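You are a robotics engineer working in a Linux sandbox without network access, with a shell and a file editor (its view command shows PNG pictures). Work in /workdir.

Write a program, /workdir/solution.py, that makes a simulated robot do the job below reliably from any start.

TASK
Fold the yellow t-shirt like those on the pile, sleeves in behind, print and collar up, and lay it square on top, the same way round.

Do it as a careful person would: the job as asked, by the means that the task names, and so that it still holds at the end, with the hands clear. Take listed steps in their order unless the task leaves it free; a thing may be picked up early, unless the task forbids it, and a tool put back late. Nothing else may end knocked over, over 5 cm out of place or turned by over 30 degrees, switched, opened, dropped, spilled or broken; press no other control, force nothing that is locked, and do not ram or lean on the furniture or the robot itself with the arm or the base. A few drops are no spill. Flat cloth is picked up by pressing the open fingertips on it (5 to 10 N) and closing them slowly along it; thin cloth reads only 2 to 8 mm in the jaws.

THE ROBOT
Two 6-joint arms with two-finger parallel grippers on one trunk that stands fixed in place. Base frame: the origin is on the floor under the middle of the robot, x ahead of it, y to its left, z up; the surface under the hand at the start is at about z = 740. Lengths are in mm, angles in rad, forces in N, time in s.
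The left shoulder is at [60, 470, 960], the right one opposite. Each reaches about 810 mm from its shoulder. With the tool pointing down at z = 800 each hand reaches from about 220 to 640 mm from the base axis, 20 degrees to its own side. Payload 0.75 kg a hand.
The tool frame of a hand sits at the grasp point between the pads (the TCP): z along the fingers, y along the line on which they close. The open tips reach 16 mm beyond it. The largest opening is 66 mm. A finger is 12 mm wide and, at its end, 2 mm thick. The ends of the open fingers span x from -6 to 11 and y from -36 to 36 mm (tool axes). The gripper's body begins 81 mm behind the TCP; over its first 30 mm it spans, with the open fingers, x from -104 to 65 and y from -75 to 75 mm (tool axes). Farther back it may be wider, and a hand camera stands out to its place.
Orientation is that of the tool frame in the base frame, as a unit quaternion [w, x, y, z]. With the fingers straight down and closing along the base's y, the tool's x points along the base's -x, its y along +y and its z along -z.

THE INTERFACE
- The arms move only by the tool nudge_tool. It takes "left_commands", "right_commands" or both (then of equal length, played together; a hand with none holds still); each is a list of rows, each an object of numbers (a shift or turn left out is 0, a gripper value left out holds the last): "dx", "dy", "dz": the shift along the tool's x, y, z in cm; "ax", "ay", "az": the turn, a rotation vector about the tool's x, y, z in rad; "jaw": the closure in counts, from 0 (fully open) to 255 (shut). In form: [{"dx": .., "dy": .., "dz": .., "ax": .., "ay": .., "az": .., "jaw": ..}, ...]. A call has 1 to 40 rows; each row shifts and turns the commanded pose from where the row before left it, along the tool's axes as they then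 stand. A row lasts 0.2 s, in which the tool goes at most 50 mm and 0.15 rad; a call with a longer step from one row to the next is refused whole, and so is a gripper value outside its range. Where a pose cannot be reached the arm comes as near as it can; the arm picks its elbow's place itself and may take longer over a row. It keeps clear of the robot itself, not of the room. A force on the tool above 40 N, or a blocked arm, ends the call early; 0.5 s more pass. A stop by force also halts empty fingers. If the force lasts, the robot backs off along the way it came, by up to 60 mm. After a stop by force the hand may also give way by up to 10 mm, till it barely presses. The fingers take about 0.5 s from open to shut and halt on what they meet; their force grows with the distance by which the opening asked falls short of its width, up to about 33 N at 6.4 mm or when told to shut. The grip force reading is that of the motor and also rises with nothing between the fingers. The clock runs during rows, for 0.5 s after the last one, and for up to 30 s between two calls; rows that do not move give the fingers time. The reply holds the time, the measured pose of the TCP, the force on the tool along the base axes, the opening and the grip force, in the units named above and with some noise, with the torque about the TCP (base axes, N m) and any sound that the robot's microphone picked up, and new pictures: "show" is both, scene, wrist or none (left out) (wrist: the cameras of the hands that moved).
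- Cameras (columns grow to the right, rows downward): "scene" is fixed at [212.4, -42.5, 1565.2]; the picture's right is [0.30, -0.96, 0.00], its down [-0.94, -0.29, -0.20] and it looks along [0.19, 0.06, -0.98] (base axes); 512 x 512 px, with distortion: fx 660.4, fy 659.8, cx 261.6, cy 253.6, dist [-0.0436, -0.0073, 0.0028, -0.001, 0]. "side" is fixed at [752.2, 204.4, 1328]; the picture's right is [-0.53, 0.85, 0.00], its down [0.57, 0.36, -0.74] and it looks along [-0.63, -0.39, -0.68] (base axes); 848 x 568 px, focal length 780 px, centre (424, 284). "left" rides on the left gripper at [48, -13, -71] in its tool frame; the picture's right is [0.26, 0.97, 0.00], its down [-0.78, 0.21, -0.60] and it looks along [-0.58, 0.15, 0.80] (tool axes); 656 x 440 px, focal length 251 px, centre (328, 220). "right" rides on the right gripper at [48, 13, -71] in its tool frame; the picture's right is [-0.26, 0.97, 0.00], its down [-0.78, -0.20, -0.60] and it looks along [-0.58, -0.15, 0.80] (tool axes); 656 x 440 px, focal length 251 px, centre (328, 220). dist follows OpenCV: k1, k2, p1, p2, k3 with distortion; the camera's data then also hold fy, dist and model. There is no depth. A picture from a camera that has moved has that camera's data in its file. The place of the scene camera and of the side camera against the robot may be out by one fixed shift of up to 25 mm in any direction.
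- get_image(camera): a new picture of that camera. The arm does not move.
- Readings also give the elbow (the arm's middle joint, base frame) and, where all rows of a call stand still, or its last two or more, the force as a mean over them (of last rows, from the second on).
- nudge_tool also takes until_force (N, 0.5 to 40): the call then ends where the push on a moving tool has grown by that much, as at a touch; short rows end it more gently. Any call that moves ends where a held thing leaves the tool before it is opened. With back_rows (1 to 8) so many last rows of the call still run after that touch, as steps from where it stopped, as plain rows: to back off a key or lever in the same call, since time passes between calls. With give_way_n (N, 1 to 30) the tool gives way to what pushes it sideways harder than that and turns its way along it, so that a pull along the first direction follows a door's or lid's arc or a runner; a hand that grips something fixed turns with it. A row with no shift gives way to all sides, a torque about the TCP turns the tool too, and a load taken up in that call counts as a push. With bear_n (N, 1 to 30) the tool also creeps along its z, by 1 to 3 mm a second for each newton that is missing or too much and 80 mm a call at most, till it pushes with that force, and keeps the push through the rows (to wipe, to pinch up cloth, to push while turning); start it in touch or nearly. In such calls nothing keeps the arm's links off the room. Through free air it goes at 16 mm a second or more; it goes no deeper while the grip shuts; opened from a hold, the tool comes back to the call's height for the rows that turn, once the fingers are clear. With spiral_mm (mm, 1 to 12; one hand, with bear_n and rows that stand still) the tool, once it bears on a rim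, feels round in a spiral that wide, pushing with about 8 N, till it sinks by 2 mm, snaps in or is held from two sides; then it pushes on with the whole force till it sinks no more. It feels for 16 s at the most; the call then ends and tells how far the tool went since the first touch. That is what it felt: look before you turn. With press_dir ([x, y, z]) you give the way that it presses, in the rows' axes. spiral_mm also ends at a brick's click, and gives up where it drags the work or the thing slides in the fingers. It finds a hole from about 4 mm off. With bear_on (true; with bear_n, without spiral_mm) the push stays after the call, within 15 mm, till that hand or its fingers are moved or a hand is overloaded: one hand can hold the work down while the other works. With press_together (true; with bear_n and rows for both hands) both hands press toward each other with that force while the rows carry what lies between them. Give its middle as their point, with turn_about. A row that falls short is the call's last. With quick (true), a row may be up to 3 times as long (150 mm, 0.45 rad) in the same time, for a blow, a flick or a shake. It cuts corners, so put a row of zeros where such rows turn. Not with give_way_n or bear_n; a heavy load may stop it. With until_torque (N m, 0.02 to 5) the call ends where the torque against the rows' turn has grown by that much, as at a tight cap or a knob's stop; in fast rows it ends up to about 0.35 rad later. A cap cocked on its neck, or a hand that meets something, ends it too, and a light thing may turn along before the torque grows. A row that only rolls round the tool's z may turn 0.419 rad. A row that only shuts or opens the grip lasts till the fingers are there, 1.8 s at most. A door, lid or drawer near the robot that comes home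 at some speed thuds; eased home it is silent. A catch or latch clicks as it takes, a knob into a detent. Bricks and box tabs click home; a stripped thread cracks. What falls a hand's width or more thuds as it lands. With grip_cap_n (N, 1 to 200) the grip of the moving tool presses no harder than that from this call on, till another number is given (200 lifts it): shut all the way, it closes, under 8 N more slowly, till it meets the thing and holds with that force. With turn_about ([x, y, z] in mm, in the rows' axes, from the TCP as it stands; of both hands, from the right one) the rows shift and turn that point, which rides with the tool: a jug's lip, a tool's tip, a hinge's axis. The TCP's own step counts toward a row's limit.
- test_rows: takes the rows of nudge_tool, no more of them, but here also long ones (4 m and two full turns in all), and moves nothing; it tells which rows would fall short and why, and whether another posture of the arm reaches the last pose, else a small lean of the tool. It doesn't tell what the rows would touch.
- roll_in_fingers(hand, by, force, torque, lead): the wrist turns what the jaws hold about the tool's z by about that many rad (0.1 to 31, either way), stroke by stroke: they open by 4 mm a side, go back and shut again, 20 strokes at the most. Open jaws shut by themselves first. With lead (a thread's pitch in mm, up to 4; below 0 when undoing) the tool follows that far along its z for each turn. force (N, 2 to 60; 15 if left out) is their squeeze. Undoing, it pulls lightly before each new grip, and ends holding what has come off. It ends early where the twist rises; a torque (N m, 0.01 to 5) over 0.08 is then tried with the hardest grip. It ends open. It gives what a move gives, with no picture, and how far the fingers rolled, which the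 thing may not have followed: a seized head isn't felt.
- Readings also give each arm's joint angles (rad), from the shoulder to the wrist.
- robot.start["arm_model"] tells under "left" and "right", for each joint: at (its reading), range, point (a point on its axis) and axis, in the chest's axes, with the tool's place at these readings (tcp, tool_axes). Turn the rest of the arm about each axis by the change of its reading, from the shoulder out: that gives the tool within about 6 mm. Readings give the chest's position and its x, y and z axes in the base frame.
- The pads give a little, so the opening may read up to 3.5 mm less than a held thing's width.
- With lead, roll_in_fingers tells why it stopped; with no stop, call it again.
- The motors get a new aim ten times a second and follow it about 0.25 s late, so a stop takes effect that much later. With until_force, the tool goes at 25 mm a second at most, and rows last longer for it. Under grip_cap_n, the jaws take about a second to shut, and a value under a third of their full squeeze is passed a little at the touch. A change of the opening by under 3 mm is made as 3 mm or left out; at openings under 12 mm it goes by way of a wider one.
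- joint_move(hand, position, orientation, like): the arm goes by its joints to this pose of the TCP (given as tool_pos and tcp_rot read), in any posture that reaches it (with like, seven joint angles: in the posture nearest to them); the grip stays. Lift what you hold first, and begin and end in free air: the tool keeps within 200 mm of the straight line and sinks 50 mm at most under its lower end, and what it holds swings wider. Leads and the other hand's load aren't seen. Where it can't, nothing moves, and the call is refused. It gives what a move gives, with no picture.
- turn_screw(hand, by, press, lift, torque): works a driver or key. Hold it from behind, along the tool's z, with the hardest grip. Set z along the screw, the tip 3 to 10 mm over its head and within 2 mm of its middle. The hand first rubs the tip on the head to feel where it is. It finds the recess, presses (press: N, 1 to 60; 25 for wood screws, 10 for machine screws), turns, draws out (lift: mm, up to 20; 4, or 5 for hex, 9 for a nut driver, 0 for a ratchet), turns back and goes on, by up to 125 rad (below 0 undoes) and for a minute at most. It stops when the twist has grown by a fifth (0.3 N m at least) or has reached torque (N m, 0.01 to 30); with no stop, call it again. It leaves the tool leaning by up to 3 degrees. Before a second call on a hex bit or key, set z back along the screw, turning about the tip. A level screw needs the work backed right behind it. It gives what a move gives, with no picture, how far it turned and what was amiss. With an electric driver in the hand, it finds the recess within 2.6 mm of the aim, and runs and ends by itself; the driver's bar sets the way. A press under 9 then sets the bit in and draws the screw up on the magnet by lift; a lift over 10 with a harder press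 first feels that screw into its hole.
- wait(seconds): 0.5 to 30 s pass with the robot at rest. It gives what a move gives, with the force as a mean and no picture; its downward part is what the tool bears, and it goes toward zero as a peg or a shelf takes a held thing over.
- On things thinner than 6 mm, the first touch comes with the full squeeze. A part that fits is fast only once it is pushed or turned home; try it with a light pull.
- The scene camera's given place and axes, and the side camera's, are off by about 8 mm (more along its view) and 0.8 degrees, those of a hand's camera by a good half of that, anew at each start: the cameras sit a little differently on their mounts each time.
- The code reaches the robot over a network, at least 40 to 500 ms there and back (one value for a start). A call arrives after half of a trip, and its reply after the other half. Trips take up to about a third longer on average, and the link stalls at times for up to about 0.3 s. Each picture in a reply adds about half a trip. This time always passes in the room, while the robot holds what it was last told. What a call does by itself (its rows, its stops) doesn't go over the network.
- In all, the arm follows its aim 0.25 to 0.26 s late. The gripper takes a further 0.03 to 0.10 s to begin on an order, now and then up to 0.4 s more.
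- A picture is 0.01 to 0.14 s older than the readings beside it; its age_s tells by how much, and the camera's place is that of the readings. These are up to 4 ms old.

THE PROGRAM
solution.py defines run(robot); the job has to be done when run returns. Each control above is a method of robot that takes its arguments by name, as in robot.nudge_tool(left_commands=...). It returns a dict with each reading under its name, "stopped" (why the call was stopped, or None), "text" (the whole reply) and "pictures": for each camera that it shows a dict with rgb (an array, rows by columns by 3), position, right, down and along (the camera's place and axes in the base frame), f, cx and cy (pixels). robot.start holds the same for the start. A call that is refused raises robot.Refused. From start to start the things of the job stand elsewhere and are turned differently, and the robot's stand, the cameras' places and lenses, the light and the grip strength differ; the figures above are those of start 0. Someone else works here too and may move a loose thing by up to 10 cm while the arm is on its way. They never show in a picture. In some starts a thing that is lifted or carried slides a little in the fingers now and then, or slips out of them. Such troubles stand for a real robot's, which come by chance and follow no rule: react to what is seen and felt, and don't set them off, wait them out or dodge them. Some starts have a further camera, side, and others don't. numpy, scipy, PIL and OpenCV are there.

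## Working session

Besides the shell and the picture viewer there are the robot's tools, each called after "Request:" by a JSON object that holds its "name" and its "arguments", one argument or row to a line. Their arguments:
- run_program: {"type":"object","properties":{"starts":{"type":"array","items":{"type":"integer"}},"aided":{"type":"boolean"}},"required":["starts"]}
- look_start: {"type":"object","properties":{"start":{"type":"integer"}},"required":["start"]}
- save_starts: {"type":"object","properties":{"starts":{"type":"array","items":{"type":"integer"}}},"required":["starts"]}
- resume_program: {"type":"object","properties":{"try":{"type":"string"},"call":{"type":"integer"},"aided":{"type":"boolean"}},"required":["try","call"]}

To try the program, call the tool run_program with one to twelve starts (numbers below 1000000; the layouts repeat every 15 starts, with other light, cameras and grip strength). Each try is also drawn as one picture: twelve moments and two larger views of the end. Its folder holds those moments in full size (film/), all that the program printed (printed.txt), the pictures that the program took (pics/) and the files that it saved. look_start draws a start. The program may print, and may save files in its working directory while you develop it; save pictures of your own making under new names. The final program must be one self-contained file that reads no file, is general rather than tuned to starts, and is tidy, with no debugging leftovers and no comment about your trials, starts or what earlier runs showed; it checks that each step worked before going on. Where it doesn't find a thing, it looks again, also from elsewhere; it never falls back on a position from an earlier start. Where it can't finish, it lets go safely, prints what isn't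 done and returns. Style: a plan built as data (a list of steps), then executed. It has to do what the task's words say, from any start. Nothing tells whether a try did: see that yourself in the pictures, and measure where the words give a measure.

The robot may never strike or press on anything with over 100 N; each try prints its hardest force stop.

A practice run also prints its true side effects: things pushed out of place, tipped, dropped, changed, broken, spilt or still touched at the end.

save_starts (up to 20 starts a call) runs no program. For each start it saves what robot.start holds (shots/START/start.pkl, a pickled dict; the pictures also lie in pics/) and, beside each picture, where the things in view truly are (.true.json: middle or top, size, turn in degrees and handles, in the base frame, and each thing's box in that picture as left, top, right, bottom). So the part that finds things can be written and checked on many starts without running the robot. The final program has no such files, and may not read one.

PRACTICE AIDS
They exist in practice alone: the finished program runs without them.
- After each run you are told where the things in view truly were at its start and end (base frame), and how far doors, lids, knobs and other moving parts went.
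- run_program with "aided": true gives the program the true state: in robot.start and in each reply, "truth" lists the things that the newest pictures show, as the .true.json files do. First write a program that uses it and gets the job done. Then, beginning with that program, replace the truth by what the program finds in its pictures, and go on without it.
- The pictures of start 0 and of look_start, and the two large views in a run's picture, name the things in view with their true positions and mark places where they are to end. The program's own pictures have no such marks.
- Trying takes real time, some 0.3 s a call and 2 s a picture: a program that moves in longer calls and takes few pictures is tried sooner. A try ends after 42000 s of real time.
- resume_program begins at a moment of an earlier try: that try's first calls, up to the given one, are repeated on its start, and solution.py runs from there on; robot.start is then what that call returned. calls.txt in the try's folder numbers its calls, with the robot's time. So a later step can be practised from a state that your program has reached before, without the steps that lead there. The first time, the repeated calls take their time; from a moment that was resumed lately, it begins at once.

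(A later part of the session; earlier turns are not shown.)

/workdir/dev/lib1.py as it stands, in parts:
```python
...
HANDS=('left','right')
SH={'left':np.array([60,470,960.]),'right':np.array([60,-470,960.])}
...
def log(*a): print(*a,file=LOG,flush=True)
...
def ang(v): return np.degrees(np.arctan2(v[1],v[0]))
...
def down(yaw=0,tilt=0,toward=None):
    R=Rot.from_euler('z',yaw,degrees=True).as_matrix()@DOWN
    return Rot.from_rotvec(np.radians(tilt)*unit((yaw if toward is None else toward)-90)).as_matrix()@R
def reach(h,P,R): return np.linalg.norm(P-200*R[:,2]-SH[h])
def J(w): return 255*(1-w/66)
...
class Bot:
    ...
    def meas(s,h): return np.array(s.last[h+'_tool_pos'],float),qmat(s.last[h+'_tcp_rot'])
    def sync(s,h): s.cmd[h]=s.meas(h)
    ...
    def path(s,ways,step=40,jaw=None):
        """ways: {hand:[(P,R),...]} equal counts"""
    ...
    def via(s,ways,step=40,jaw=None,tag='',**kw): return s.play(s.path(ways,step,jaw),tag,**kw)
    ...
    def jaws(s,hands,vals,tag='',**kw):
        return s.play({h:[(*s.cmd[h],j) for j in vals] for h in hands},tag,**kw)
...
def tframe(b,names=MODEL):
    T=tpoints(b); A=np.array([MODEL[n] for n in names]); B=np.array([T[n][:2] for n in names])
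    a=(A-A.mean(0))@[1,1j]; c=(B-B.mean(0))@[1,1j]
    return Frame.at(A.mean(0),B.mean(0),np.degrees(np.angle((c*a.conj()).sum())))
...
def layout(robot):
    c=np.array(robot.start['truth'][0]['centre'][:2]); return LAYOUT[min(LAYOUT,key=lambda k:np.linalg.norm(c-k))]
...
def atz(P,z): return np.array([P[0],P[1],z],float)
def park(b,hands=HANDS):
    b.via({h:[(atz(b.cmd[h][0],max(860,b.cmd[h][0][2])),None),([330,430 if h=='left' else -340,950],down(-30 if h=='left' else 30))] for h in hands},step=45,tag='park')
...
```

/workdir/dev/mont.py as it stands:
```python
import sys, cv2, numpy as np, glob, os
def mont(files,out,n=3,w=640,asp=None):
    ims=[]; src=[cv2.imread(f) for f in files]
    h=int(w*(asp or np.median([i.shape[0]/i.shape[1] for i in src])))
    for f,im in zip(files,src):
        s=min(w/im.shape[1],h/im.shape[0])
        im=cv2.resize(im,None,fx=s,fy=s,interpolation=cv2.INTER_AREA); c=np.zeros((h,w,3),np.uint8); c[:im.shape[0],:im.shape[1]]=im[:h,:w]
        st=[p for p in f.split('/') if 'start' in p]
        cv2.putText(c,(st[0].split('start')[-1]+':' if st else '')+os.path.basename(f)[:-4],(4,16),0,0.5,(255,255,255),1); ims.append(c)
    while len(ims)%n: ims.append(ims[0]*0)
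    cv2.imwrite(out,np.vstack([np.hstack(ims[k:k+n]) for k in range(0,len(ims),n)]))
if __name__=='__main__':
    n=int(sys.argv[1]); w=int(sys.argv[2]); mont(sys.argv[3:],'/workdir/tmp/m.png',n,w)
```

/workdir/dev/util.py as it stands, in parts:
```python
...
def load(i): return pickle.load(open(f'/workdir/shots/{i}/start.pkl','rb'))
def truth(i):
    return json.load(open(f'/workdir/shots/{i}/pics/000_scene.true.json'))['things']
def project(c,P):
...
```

View /workdir/tmp/m.png

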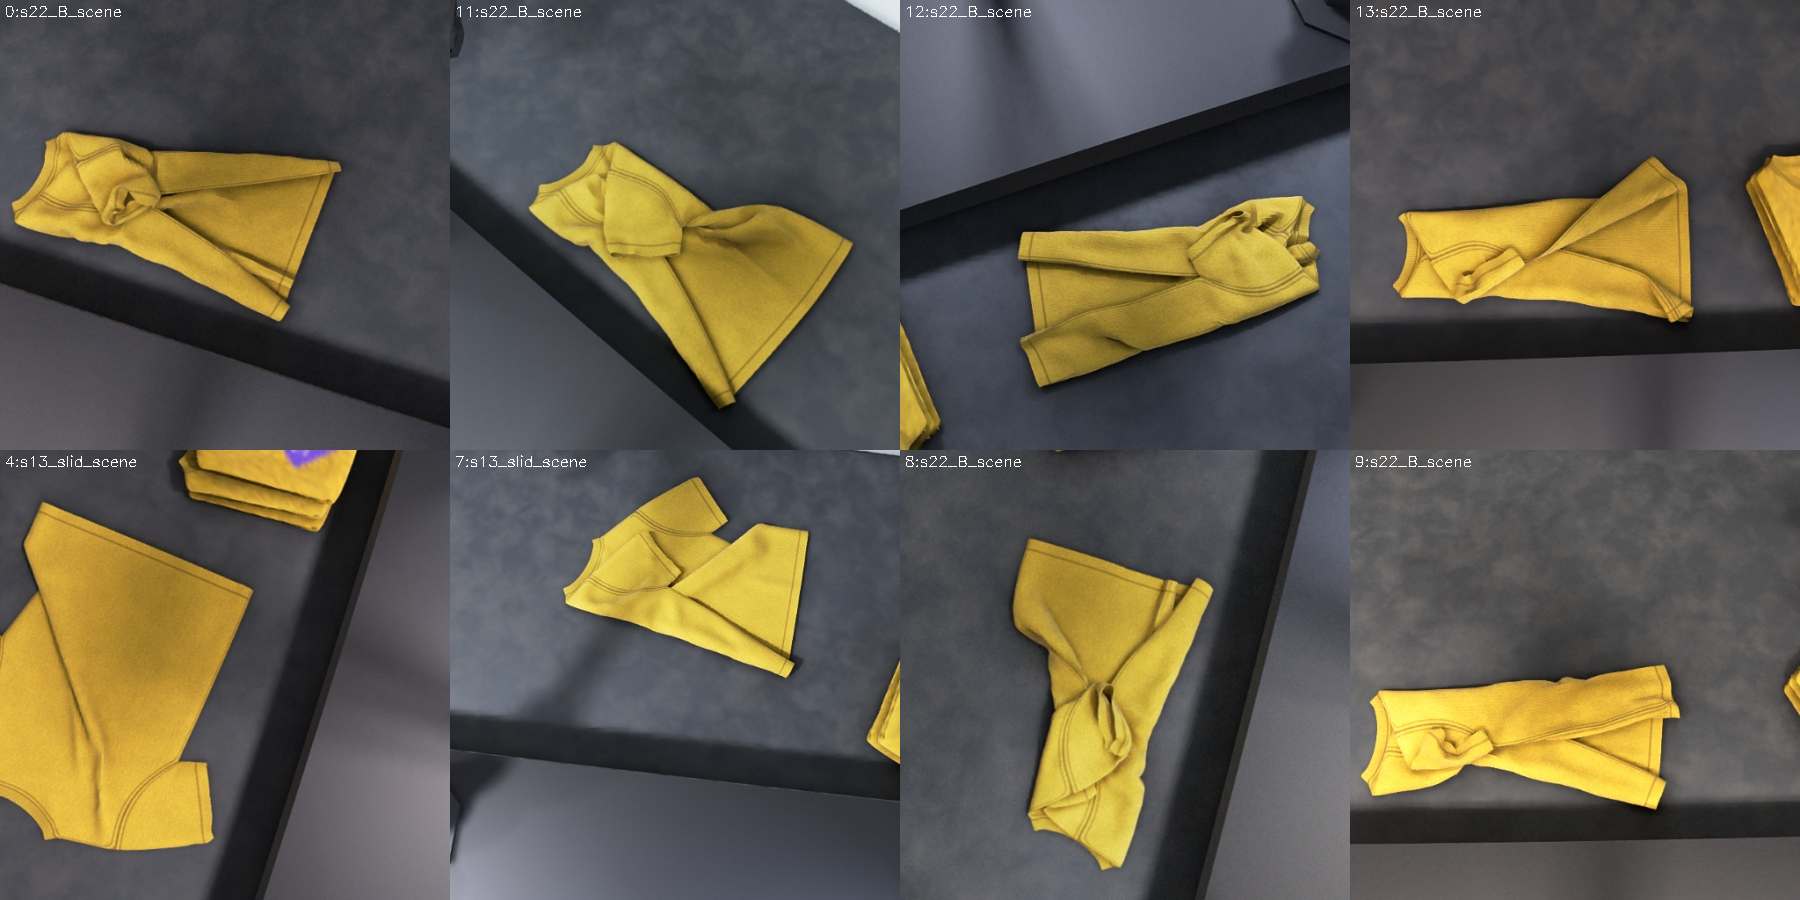

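View /workdir/start0/pics/000_side.png

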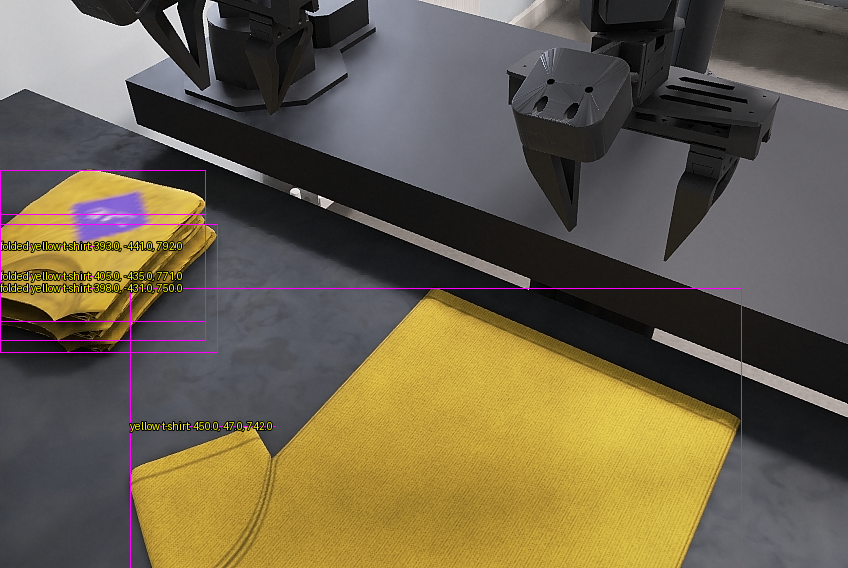

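```bash
cd /workdir; python3 dev/mont.py 4 450 runs/006_start{3,14,4,12,11}/s*_{H0,H1,S0,S1}_left.png; cat runs/006_start4/log.txt | cut -c1-220
```

```text
(0, 40, 15, 'mid', 40, 15)
[] t=1.9 wall=4541 
    right [ 331.6 -337.8  953.5] err [1.6 2.2 3.5] rot [-0.5  1.   0. ] F [4.7, 2.2, 0.4] open 66.1 0.1 r355
[above] t=4.5 wall=4543 
    left [259.9 254.4 781. ] err [-1.  -0.5  7.1] rot [ 0.4  0.1 -0.4] F [0.9, -1.7, 2.3] open 40.0 0.0 r359
[on] t=6.0 wall=4546 
    left [258.8 255.9 759.8] err [-2.7  0.8  5.9] rot [ 0.5  0.4 -0.4] F [-0.5, 0.7, 2.1] open 40.0 0.1 r360
[close] t=9.1 wall=4570 
    left [258.8 255.2 754.8] err [-2.7  0.1  0.9] rot [ 0.2 -0.   0.3] F [2.3, 1.6, 15.3] open 0.0 25.5 r360
[fold] t=14.4 wall=4597 
    left [251.3 159.6 765.9] err [-6.2  5.7 -6.1] rot [0.7 0.5 0.1] F [-3.6, 5.8, 2.4] open 0.0 25.4 r461
[open] t=16.0 wall=4601 
    left [251.3 159.2 765.7] err [-6.2  5.3 -6.3] rot [0.9 0.4 0.1] F [-0.5, 2.5, 1.6] open 22.1 0.0 r461
[out] t=17.4 wall=4604 
    left [261.9 151.  790.2] err [-12.2   7.  -16.8] rot [ 1.9  1.6 -0.6] F [-0.1, 0.6, -3.2] open 22.1 0.1 r479
[park] t=20.1 wall=4606 
    left [325.3 429.5 945.1] err [-4.7 -0.5 -4.9] rot [0.4 1.1 0.2] F [4.9, -0.6, 0.1] open 22.1 0.0 r333
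A {'centre': [469.0, 106.0, 742.0], 'own_corners': [[232.0, -53.0, 742.0], [243.0, 280.0, 744.0], [592.0, 354.0, 743.0], [576.0, -149.0, 743.0]], 'neck': [671.0, 100.0, 742.0], 'top_z': 750.0, 'lies_open': 1.0, 'corners'
[above] t=23.8 wall=4613 
    left [546.9 316.8 764.5] err [-8.8  4.4 -7.5] rot [ 0.7  1.3 -0.2] F [-5.1, 0.7, 1.8] open 40.0 0.0 r520
[on] t=25.1 wall=4623 
    left [555.7 313.5 757.4] err [-5.3  3.8  5.4] rot [ 0.3  0.4 -0.1] F [-8.9, 2.9, 17.0] open 40.3 0.7 r526
[close] t=32.8 wall=4712 
    left [557.7 312.2 757.7] err [-3.3  2.5  5.7] rot [0.1 0.  0. ] F [-2.4, 0.8, 9.4] open 3.4 21.8 r526
[fold] t=38.1 wall=4769 
    left [542.1  83.2 768.5] err [-6.2  5.3 -3.5] rot [ 0.8  1.  -0.1] F [-1.4, 2.1, 1.9] open 3.4 22.0 r588
[open] t=39.7 wall=4785 
    left [542.2  83.1 768.2] err [-6.1  5.2 -3.8] rot [ 0.7  1.  -0.1] F [0.7, 0.6, 2.6] open 22.4 0.1 r588
[out] t=41.1 wall=4797 
    left [529.8  84.  790.3] err [ -7.1   7.6 -20. ] rot [ 1.7  1.7 -0.1] F [11.1, -9.6, -3.8] open 22.4 0.0 r582
[park] t=44.3 wall=4805 
    left [326.5 428.7 950.8] err [-3.5 -1.3  0.8] rot [0.3 0.5 0.2] F [5.2, -0.6, 1.1] open 22.4 0.0 r333
B {'centre': [471.0, 79.0, 745.0], 'own_corners': [[238.0, -45.0, 742.0], [295.0, 240.0, 742.0], [565.0, 87.0, 779.0], [585.0, -137.0, 742.0]], 'neck': [671.0, 115.0, 742.0], 'top_z': 779.0, 'lies_open': 0.77, 'corners':
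```

View /workdir/tmp/m.png

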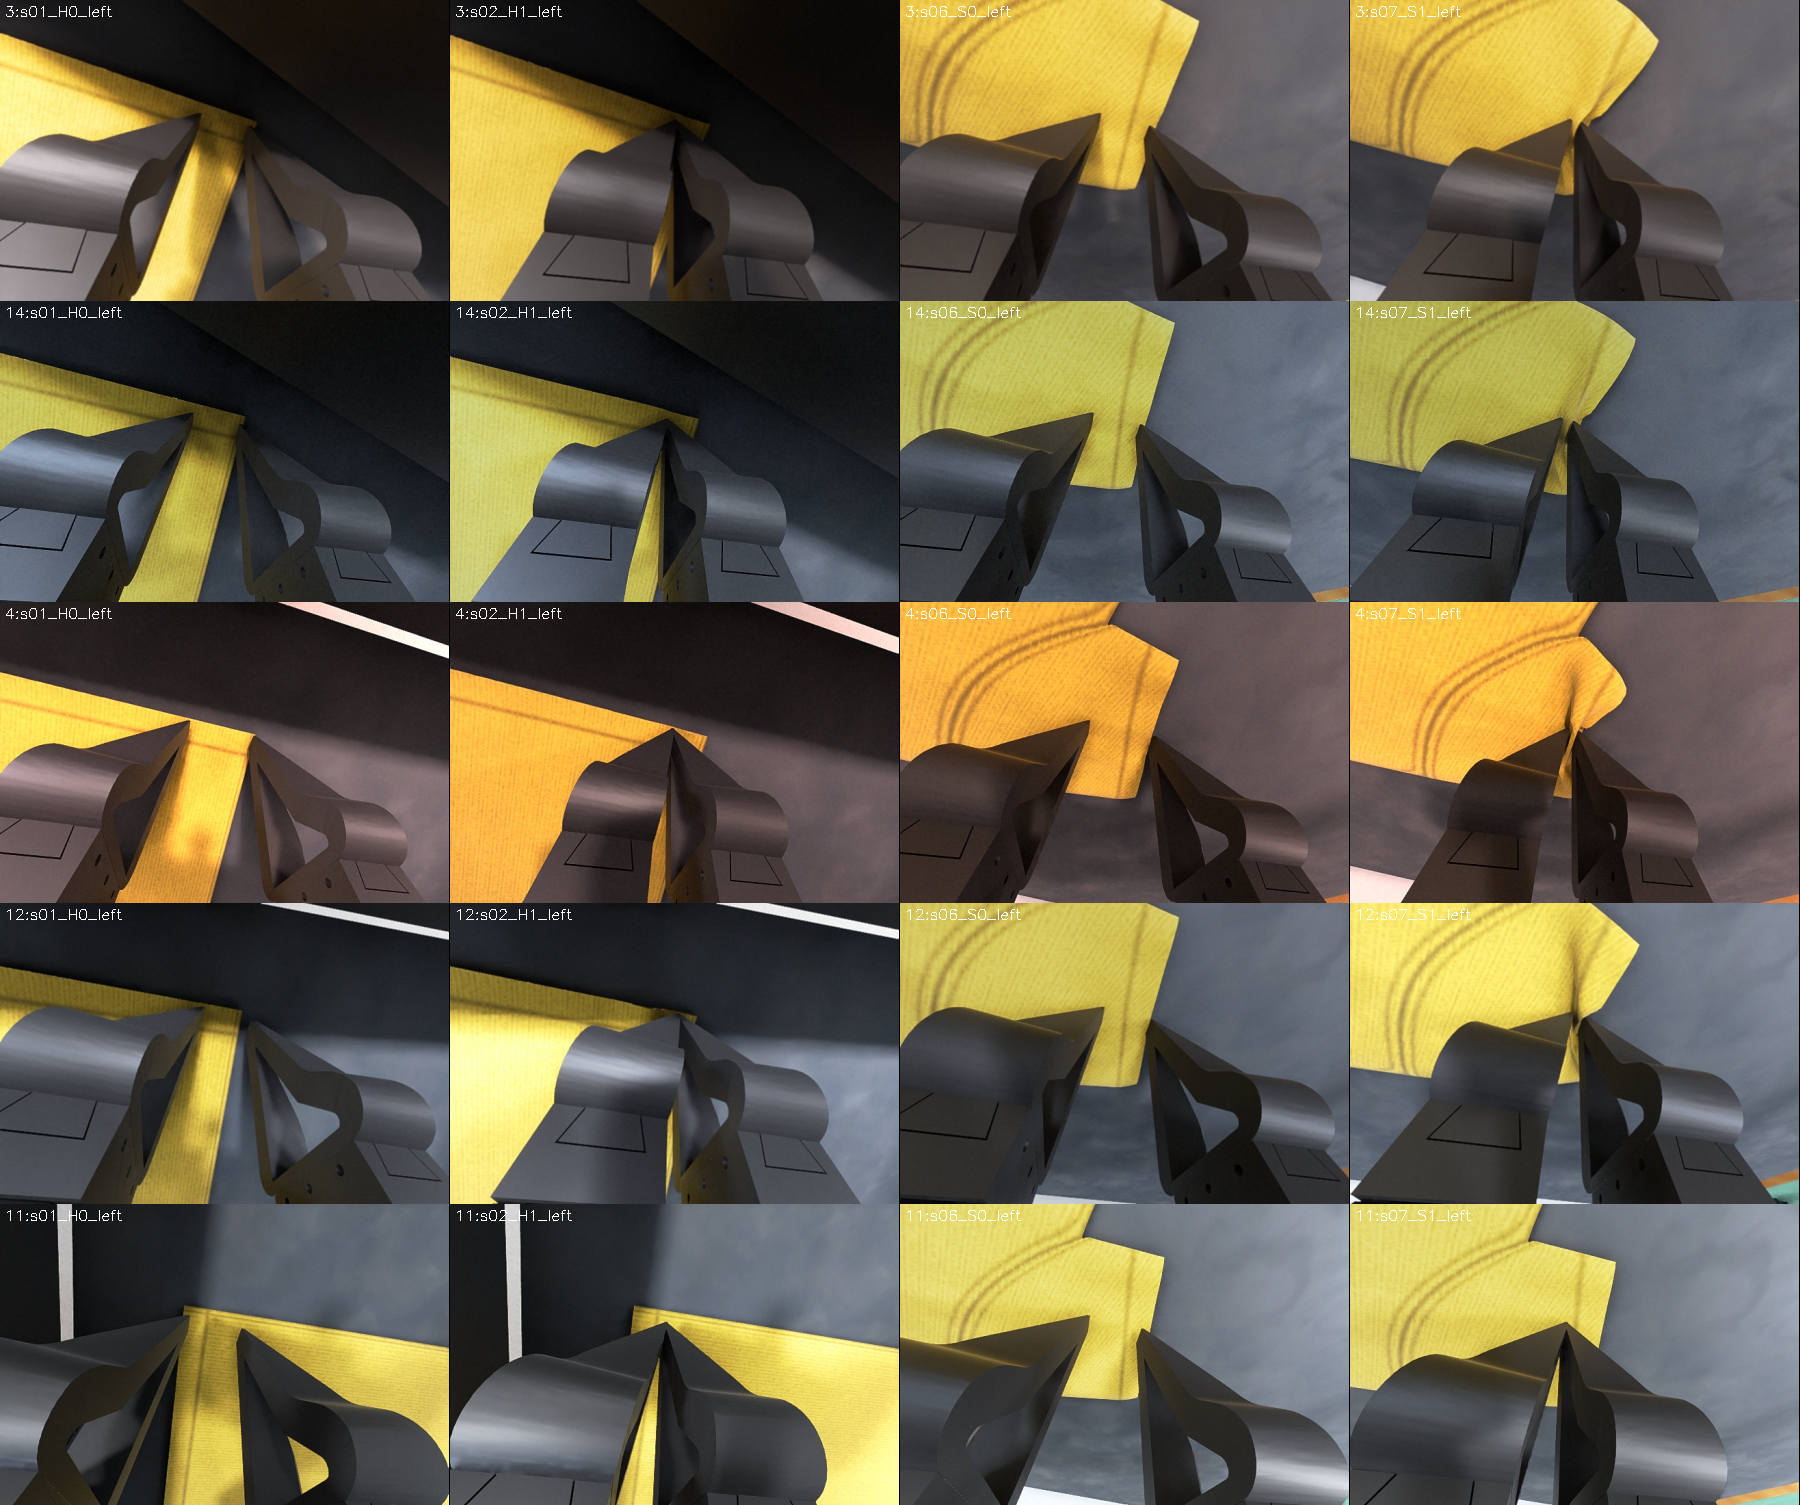

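```bash
cd /workdir; python3 dev/mont.py 3 600 shots/{0,4,10}/pics/000_{left,right}.png; python3 - <<'E'
import sys; sys.path.insert(0,'dev')
from util import *
np.set_printoptions(precision=0,suppress=True)
for i in range(15):
    T=truth(i); s=load(i)
    T2=json.load(open(f'/workdir/shots/{i}/pics/000_right.true.json'))['things']
    ps=[t for t in T+T2 if t['name'].startswith('folded')]
    c=s['pictures']['scene']
    cov=[]
    for P in [(240,-170),(240,320),(740,200),(660,-170),(490,320)]:
        uv=project(c,[*P,742]); cov.append(int((uv>0).all() and (uv<c['rgb'].shape[1::-1]).all()))
    if ps:
        p=max(ps,key=lambda t:t['centre'][2]) if 'centre' in ps[0] else ps[0]
        if i==0: print(p)
        a=np.radians(p['yaw']+90) if 'yaw' in p else 0
        near=np.array(p['centre'][:2])-114*np.array([np.cos(a),np.sin(a)])
        print(i,p['centre'],p.get('yaw'),near,round(np.linalg.norm(near-[60,-470])),cov,c['rgb'].shape,np.array(c['position']),round(c['f']),'side' in s['pictures'],s['pictures']['left']['rgb'].shape,round(s['pictures']['left']['f']))
print(load(0)['arm_model'])
print({k:v for k,v in load(3)['pictures']['left'].items() if k!='rgb'})
E
```

```text
{'name': 'folded yellow t-shirt', 'centre': [393.0, -441.0, 792.0], 'size': [189.0, 229.0, 21.0], 'yaw': -79.0, 'tilt': 0, 'foot_top_z': [782.0, 802.0]}
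0 [393.0, -441.0, 792.0] -79.0 [ 281. -463.] 221 [1, 0, 0, 1, 1] (512, 512, 3) [ 212.  -42. 1565.] 660 True (440, 656, 3) 251
1 [373.0, -454.0, 792.0] -113.0 [ 268. -409.] 217 [1, 0, 0, 1, 0] (512, 512, 3) [  50.   52. 1507.] 660 True (440, 656, 3) 251
2 [368.0, -488.0, 792.0] -88.0 [ 254. -492.] 195 [1, 0, 0, 1, 0] (512, 512, 3) [ 182.   -6. 1554.] 652 True (440, 656, 3) 251
3 [412.0, -341.0, 792.0] -100.0 [ 300. -321.] 282 [1, 1, 1, 0, 1] (512, 512, 3) [ 104.   71. 1555.] 660 True (440, 656, 3) 251
4 [351.0, -304.0, 792.0] -88.0 [ 237. -308.] 240 [1, 0, 0, 1, 1] (512, 512, 3) [ 301.   68. 1567.] 660 True (440, 656, 3) 251
5 [323.0, -476.0, 792.0] -89.0 [ 209. -478.] 149 [1, 0, 0, 1, 0] (512, 512, 3) [ 152. -107. 1545.] 660 True (440, 656, 3) 251
6 [437.0, -528.0, 792.0] -115.0 [ 334. -480.] 274 [1, 0, 1, 1, 1] (512, 512, 3) [ 144. -260. 1506.] 660 True (440, 656, 3) 251
7 [334.0, -373.0, 792.0] -111.0 [ 228. -332.] 217 [1, 1, 1, 1, 1] (512, 512, 3) [ 193.   65. 1572.] 540 True (440, 656, 3) 251
8 [465.0, -332.0, 792.0] -69.0 [ 359. -373.] 314 [1, 1, 0, 1, 1] (512, 512, 3) [ 303.  116. 1551.] 660 True (440, 656, 3) 251
9 [339.0, -400.0, 792.0] -69.0 [ 233. -441.] 175 [1, 0, 1, 1, 1] (512, 512, 3) [  90.   -2. 1521.] 660 True (440, 656, 3) 251
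10 [399.0, -294.0, 792.0] -95.0 [ 285. -284.] 292 [1, 1, 1, 0, 1] (512, 512, 3) [ 221.   82. 1542.] 640 True (440, 656, 3) 251
11 [421.0, -396.0, 792.0] -105.0 [ 311. -366.] 271 [1, 1, 1, 0, 1] (512, 512, 3) [ 148.  -85. 1534.] 660 True (440, 656, 3) 251
12 [352.0, -350.0, 792.0] -84.0 [ 239. -362.] 209 [1, 1, 0, 0, 0] (512, 512, 3) [ 456.  -18. 1536.] 660 True (440, 656, 3) 251
13 [359.0, -326.0, 792.0] -75.0 [ 249. -356.] 221 [1, 1, 1, 1, 1] (512, 512, 3) [ 180.   62. 1552.] 634 True (440, 656, 3) 251
14 [462.0, -299.0, 792.0] -97.0 [ 349. -285.] 343 [0, 1, 1, 0, 1] (512, 512, 3) [ 278.    7. 1541.] 660 True (440, 656, 3) 251
{'left': {'at': [0.92433, 0.38711, 0.0, 1.22609, 0.0014, 1.5516, 0.91926], 'range': [[-3.05433, 3.05433], [-1.81514, 1.22173], [0.0, 0.0], [0.03491, 3.10669], [-3.05433, 3.05433], [-1.8326, 2.19911], [-3.05433, 3.05433]], 'point': [[60.0, 470.0, -48.0], [60.0, 470.0, 0.0], [60.0, 470.0, 0.0], [161.4, 335.6, 255.3], [281.8, 176.1, 246.8], [342.0, 96.3, 242.6], [340.4, 98.2, 137.9]], 'axis': [[0.0, 0.0, -1.0], [0.7982, 0.6024, 0.0], [0.0, 0.0, 0.0], [0.7982, 0.6024, 0.0], [-0.6018, 0.7975, 0.0424], [0.7982, 0.6024, -0.0014], [0.0151, -0.0178, 0.9997]], 'slides': [False, False, False, False, False, False, False], 'tcp': [339.0, 99.9, 42.9], 'tool_axes': [[-0.9999, 0.0041, 0.0144], [0.0044, 0.9998, 0.0177], [-0.0143, 0.0178, -0.9997]]}, 'right': {'at': [0.71297, 0.15027, 0.0, 1.5043, 0.00157, 1.50604, 0.70773], 'range': [[-3.05433, 3.05433], [-1.81514, 1.22173], [0.0, 0.0], [0.03491, 3.10669], [-3.05433, 3.05433], [-1.8326, 2.19911], [-3.05433, 3.05433]], 'point': [[60.0, -470.0, -48.1], [60.0, -470.0, 0.0], [60.0, -470.0, 0.0], [138.5, -402.1, 287.7], [289.3, -271.7, 270.9], [364.6, -206.6, 262.6], [363.0, -207.7, 157.8]], 'axis': [[0.0, 0.0, 1.0], [-0.6541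, 0.7564, 0.0], [0.0, 0.0, 0.0], [-0.6541, 0.7564, 0.0], [0.7537, 0.6518, -0.0838], [-0.654, 0.7565, 0.0015], [-0.0155, -0.0114, -0.9998]], 'slides': [False, False, False, False, False, False, False], 'tcp': [361.6, -208.8, 62.9], 'tool_axes': [[-0.9999, -0.0043, 0.0147], [-0.0045, 0.9999, -0.0113], [-0.0147, -0.0114, -0.9998]]}}
{'position': array([ 390.,  359., 1114.]), 'right': array([-0.,  1.,  0.]), 'down': array([1., 0., 1.]), 'along': array([ 1.,  0., -1.]), 'f': 251.3, 'cx': 328.0, 'cy': 220.0, 'age_s': 0.034}
```

View /workdir/tmp/m.png

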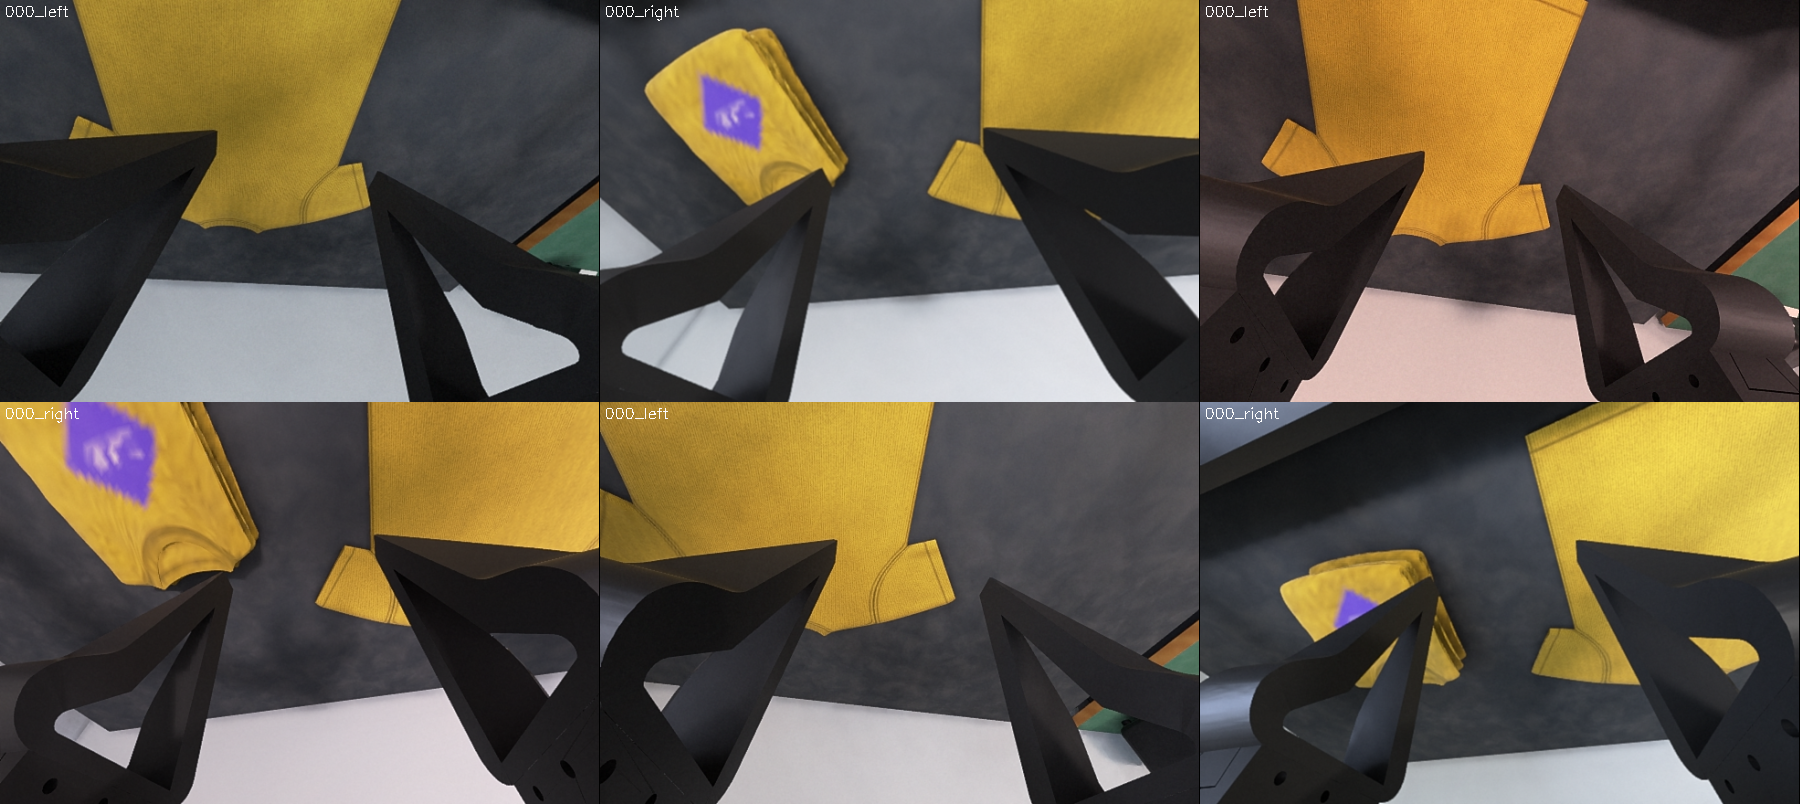

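```bash
cd /workdir; cat > dev/e6.py <<'E'
HALF=[(0,169),(272,169),(257,210),(350,256),(422,140),(463,55),(448,0)]
OUT=np.array(HALF+[(u,-v) for u,v in HALF[-2::-1]],float)
CAM={'left':(np.array([48,-13,-71.]),np.array([[.26,.97,0],[-.78,.21,-.6],[-.58,.15,.8]])),'right':(np.array([48,13,-71.]),np.array([[-.26,.97,0],[-.78,-.2,-.6],[-.58,-.15,.8]]))}
def corners_seen(h,P,R,W):
    c,A=CAM[h]; d=((W-P)@R-c)@A.T; u=328+251*d[:,0]/d[:,2]; v=220+251*d[:,1]/d[:,2]
    return ((d[:,2]>0)&(u>10)&(u<646)&(v>5)&(v<170+0.0*u)).sum()
def run(robot):
    b=Bot(robot); F=tframe(b); W=np.array([F(u,v,742) for u,v in OUT]); rng=np.random.default_rng(layout(robot)); rec=[]
    def keep(h,tag):
        r=robot.get_image(camera=h); p=dict(r['pictures'][h]); p['rgb']=cv2.imencode('.png',p['rgb'])[1]
        l={k:v for k,v in b.last.items() if k not in('pictures','text')}
        rec.append((tag,h,p,l,b.cmd[h]))
    park(b)
    for c in ('scene','side'):
        try:
            p=dict(robot.get_image(camera=c)['pictures'][c]); p['rgb']=cv2.imencode('.png',p['rgb'])[1]; rec.append(('fixed',c,p,None,None))
        except robot.Refused: pass
    for h in HANDS:
        sg=1 if h=='left' else -1; n=0; first=None
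        while n<22:
            P=np.array([rng.uniform(290,600),sg*rng.uniform(-120,330)+40,rng.uniform(870,1080)])
            R=down(ang(P-SH[h])+rng.uniform(-100,100),rng.uniform(0,28),rng.uniform(0,360))
            if reach(h,P,R)>575 or corners_seen(h,P,R,W)<4: continue
            mid=down(ang(b.cmd[h][0]-SH[h])); n+=1
            try:
                b.via({h:[(atz(b.cmd[h][0],950)*[.9,1,1],mid),(P,R),(P,R),(P,R)]},step=45,jaw=255)
            except robot.Refused as e: log('refused',e); b.sync(h); continue
            if np.linalg.norm(b.meas(h)[0]-P)>25: b.sync(h)
            keep(h,'cal')
            if first is None: first=(P,R)
        b.via({h:[(atz(b.cmd[h][0],950)*[.9,1,1],down(ang(b.cmd[h][0]-SH[h]))),first,first,first]},step=45,jaw=255); keep(h,'again')
        P=F(150,sg*60,810); R=down(-sg*40)
        b.via({h:[(atz(b.cmd[h][0],950)*[.9,1,1],down(ang(b.cmd[h][0]-SH[h]))),(atz(P,900),R),(P,R)]},step=45)
        for w in (66,40,28,0):
            b.jaws([h],[J(w)]*2); keep(h,'jaw')
        park(b,[h])
    for P,R in (([300,-400,1090],down(0)),([280,-300,1050],down(-10)),([400,-200,1050],down(-90)),([380,-330,1000],down(-60)),([330,-470,1000],down(30))):
        b.via({'right':[(P,R)]*3},step=45,jaw=255); keep('right','pile')
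    pickle.dump((rec,robot.start['truth'],b.truth,robot.start['arm_model']),open('cal.pkl','wb'))
E
cat dev/lib1.py dev/e6.py > solution.py; python3 -c "import solution" ; rm -f log.txt
```

```text
(no output)
```

Request:
{"name": "run_program", "arguments": {
  "starts": [0,5,10,6,4,9],
  "aided": true
}}

```text
start 0: the program ran to its end; ended at 263 s after 125 calls; force stops 0; side effects: none; picture: runs/007_start0/film.png
truly, at the start (base frame, mm): yellow t-shirt middle [450.0, 47.0, 742.0], its own corners (two of the hem, then the upper outer ends) [[217.0, -118.0, 742.0], [220.0, 215.0, 742.0], [567.0, 298.0, 743.0], [563.0, -207.0, 743.0]], the middle of its top edge [653.0, 45.0, 742.0], 100% lying open; folded yellow t-shirt middle [393.0, -441.0, 792.0], turned -79.0 degrees; folded yellow t-shirt middle [405.0, -435.0, 771.0], turned -78.0 degrees; folded yellow t-shirt middle [398.0, -431.0, 750.0], turned -81.0 degrees
truly, at the end (base frame, mm): yellow t-shirt middle [450.0, 47.0, 742.0], its own corners (two of the hem, then the upper outer ends) [[217.0, -118.0, 742.0], [220.0, 215.0, 742.0], [567.0, 298.0, 743.0], [563.0, -207.0, 743.0]], the middle of its top edge [653.0, 45.0, 742.0], 100% lying open; folded yellow t-shirt middle [393.0, -441.0, 792.0], turned -79.0 degrees; folded yellow t-shirt middle [405.0, -435.0, 771.0], turned -78.0 degrees; folded yellow t-shirt middle [398.0, -431.0, 750.0], turned -81.0 degrees

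start 5: the program ran to its end; ended at 253 s after 125 calls; force stops 0; side effects: none; picture: runs/007_start5/film.png
truly, at the start (base frame, mm): yellow t-shirt middle [414.0, -38.0, 742.0], its own corners (two of the hem, then the upper outer ends) [[180.0, -201.0, 742.0], [185.0, 132.0, 742.0], [533.0, 212.0, 743.0], [525.0, -292.0, 743.0]], the middle of its top edge [617.0, -42.0, 742.0], 100% lying open; folded yellow t-shirt middle [323.0, -476.0, 792.0], turned -89.0 degrees; folded yellow t-shirt middle [336.0, -476.0, 771.0], turned -88.0 degrees; folded yellow t-shirt middle [328.0, -472.0, 750.0], turned -90.0 degrees
truly, at the end (base frame, mm): yellow t-shirt middle [414.0, -38.0, 742.0], its own corners (two of the hem, then the upper outer ends) [[180.0, -201.0, 742.0], [185.0, 132.0, 742.0], [533.0, 212.0, 743.0], [525.0, -292.0, 743.0]], the middle of its top edge [617.0, -42.0, 742.0], 100% lying open; folded yellow t-shirt middle [323.0, -476.0, 792.0], turned -89.0 degrees; folded yellow t-shirt middle [336.0, -476.0, 771.0], turned -88.0 degrees; folded yellow t-shirt middle [328.0, -472.0, 750.0], turned -90.0 degrees

start 10: the program ran to its end; ended at 289 s after 125 calls; force stops 0; side effects: none; picture: runs/007_start10/film.png
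truly, at the start (base frame, mm): yellow t-shirt middle [447.0, 139.0, 742.0], its own corners (two of the hem, then the upper outer ends) [[228.0, -43.0, 742.0], [204.0, 289.0, 742.0], [544.0, 399.0, 743.0], [580.0, -104.0, 743.0]], the middle of its top edge [649.0, 154.0, 742.0], 100% lying open; folded yellow t-shirt middle [399.0, -294.0, 792.0], turned -95.0 degrees; folded yellow t-shirt middle [409.0, -300.0, 771.0], turned -94.0 degrees; folded yellow t-shirt middle [403.0, -296.0, 750.0], turned -96.0 degrees
truly, at the end (base frame, mm): yellow t-shirt middle [447.0, 139.0, 742.0], its own corners (two of the hem, then the upper outer ends) [[228.0, -43.0, 742.0], [204.0, 289.0, 742.0], [544.0, 399.0, 743.0], [580.0, -104.0, 743.0]], the middle of its top edge [649.0, 154.0, 742.0], 100% lying open; folded yellow t-shirt middle [399.0, -294.0, 792.0], turned -95.0 degrees; folded yellow t-shirt middle [409.0, -300.0, 771.0], turned -94.0 degrees; folded yellow t-shirt middle [403.0, -296.0, 750.0], turned -96.0 degrees

start 6: the program ran to its end; ended at 215 s after 125 calls; force stops 0; side effects: none; picture: runs/007_start6/film.png
truly, at the start (base frame, mm): yellow t-shirt middle [427.0, -68.0, 742.0], its own corners (two of the hem, then the upper outer ends) [[196.0, -235.0, 742.0], [195.0, 98.0, 742.0], [542.0, 184.0, 743.0], [542.0, -320.0, 743.0]], the middle of its top edge [630.0, -68.0, 742.0], 100% lying open; folded yellow t-shirt middle [437.0, -528.0, 792.0], turned -115.0 degrees; folded yellow t-shirt middle [443.0, -531.0, 771.0], turned -114.0 degrees; folded yellow t-shirt middle [440.0, -522.0, 750.0], turned -117.0 degrees
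truly, at the end (base frame, mm): yellow t-shirt middle [427.0, -68.0, 742.0], its own corners (two of the hem, then the upper outer ends) [[196.0, -235.0, 742.0], [195.0, 98.0, 742.0], [542.0, 184.0, 743.0], [542.0, -320.0, 743.0]], the middle of its top edge [630.0, -68.0, 742.0], 100% lying open; folded yellow t-shirt middle [437.0, -528.0, 792.0], turned -115.0 degrees; folded yellow t-shirt middle [443.0, -531.0, 771.0], turned -114.0 degrees; folded yellow t-shirt middle [440.0, -522.0, 750.0], turned -117.0 degrees

start 4: the program ran to its end; ended at 259 s after 125 calls; force stops 0; side effects: none; picture: runs/007_start4/film.png
truly, at the start (base frame, mm): yellow t-shirt middle [470.0, 106.0, 742.0], its own corners (two of the hem, then the upper outer ends) [[233.0, -53.0, 742.0], [244.0, 280.0, 742.0], [593.0, 354.0, 743.0], [576.0, -150.0, 743.0]], the middle of its top edge [673.0, 99.0, 742.0], 100% lying open; folded yellow t-shirt middle [351.0, -304.0, 792.0], turned -88.0 degrees; folded yellow t-shirt middle [364.0, -303.0, 771.0], turned -87.0 degrees; folded yellow t-shirt middle [357.0, -300.0, 750.0], turned -89.0 degrees
truly, at the end (base frame, mm): yellow t-shirt middle [470.0, 106.0, 742.0], its own corners (two of the hem, then the upper outer ends) [[233.0, -53.0, 742.0], [244.0, 280.0, 742.0], [593.0, 354.0, 743.0], [576.0, -150.0, 743.0]], the middle of its top edge [673.0, 99.0, 742.0], 100% lying open; folded yellow t-shirt middle [351.0, -304.0, 792.0], turned -88.0 degrees; folded yellow t-shirt middle [364.0, -303.0, 771.0], turned -87.0 degrees; folded yellow t-shirt middle [357.0, -300.0, 750.0], turned -89.0 degrees

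start 9: the program ran to its end; ended at 217 s after 125 calls; force stops 0; side effects: none; picture: runs/007_start9/film.png
truly, at the start (base frame, mm): yellow t-shirt middle [429.0, 23.0, 742.0], its own corners (two of the hem, then the upper outer ends) [[181.0, -117.0, 742.0], [217.0, 214.0, 742.0], [569.0, 261.0, 742.0], [515.0, -240.0, 743.0]], the middle of its top edge [631.0, 1.0, 742.0], 100% lying open; folded yellow t-shirt middle [339.0, -400.0, 792.0], turned -69.0 degrees; folded yellow t-shirt middle [350.0, -401.0, 771.0], turned -68.0 degrees; folded yellow t-shirt middle [342.0, -396.0, 750.0], turned -70.0 degrees
truly, at the end (base frame, mm): yellow t-shirt middle [429.0, 23.0, 742.0], its own corners (two of the hem, then the upper outer ends) [[181.0, -117.0, 742.0], [217.0, 214.0, 742.0], [569.0, 261.0, 742.0], [515.0, -240.0, 743.0]], the middle of its top edge [631.0, 1.0, 742.0], 100% lying open
```

```bash
cd /workdir; cat > dev/cal.py <<'E'
import sys; sys.path.insert(0,'/workdir/dev')
import pickle, numpy as np, cv2
def loadcal(s):
    rec,t0,t1,arm=pickle.load(open(f'/workdir/runs/007_start{s}/cal.pkl','rb'))
    for r in rec: r[2]['rgb']=cv2.imdecode(r[2]['rgb'],1)
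    return rec,t0,arm
E
python3 - <<'E'
import sys; sys.path.insert(0,'dev')
from cal import *
rec,t,arm=loadcal(0)
sel=[r for r in rec if r[0]=='jaw']+[r for r in rec if r[0]=='pile']+[r for r in rec if r[0]=='cal'][::6][:7]
ims=[cv2.resize(r[2]['rgb'][:,:,::-1],(450,302),interpolation=cv2.INTER_AREA) for r in sel]
cv2.imwrite('tmp/m.png',np.vstack([np.hstack(ims[k:k+4]) for k in range(0,20,4)]))
print(rec[3][3])
E
grep -c refused runs/007*/log.txt
```

```text
{'stopped': None, 'time_s': 12.0, 'left_tool_pos': [319.3, 293.9, 1038.4], 'left_tcp_rot': [0.085, 0.669, 0.714, 0.188], 'left_wrist_force': [4.5, -3.1, 1.2], 'left_mean force': [3.61, -3.34, 1.31], 'left_ft_torque': [-0.13, 0.02, 0.1], 'left_opening': 0.0, 'left_grip_force': 25.6, 'left_joint angles': [0.843, -0.26, 0.0, 1.977, -0.408, 1.302, -0.578], 'left_elbow': [46.9, 483.9, 1265.2], 'right_tool_pos': [330.1, -338.8, 951.9], 'right_tcp_rot': [-0.011, -0.259, 0.966, -0.001], 'right_wrist_force': [3.6, 2.1, 0.7], 'right_mean force': [3.32, 2.23, -0.35], 'right_ft_torque': [-0.03, 0.02, -0.04], 'right_opening': 65.9, 'right_grip_force': 0.1, 'right_joint angles': [0.45, -0.108, 0.0, 2.065, 0.003, 1.208, -0.075], 'right_elbow': [83.9, -458.1, 1264.9], "left joints allow a turn about the tool's z of": [2.443, -3.491], 'chest position': [-0.1, 0.0, 960.1], 'chest axes': [[1.0, 0.0, 0.0], [0.0, 1.0, 0.0], [0.0, 0.0, 1.0]], 'truth': [{'name': 'yellow t-shirt', 'centre': [450.0, 47.0, 742.0], 'corners': [[217.0, -118.0, 742.0], [563.0, -207.0, 743.0], [567.0, 298.0, 743.0], [220.0, 215.0, 742.0]], 'top_z': 749.0, 'own_corners': [[217.0, -118.0, 742.0], [220.0, 215.0, 742.0], [567.0, 298.0, 743.0], [563.0, -207.0, 743.0]], 'lies_open': 1.0, 'neck': [653.0, 45.0, 742.0]}, {'name': 'folded yellow t-shirt', 'centre': [393.0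, -441.0, 792.0], 'size': [189.0, 229.0, 21.0], 'yaw': -79.0, 'tilt': 0, 'foot_top_z': [782.0, 802.0]}, {'name': 'folded yellow t-shirt', 'centre': [405.0, -435.0, 771.0], 'size': [189.0, 229.0, 21.0], 'yaw': -78.0, 'tilt': 0, 'foot_top_z': [758.0, 783.0]}, {'name': 'folded yellow t-shirt', 'centre': [398.0, -431.0, 750.0], 'size': [189.0, 229.0, 21.0], 'yaw': -81.0, 'tilt': 0, 'foot_top_z': [738.0, 762.0]}]}
runs/007_start0/log.txt:0
runs/007_start10/log.txt:0
runs/007_start4/log.txt:0
runs/007_start5/log.txt:0
runs/007_start6/log.txt:0
runs/007_start9/log.txt:0
```

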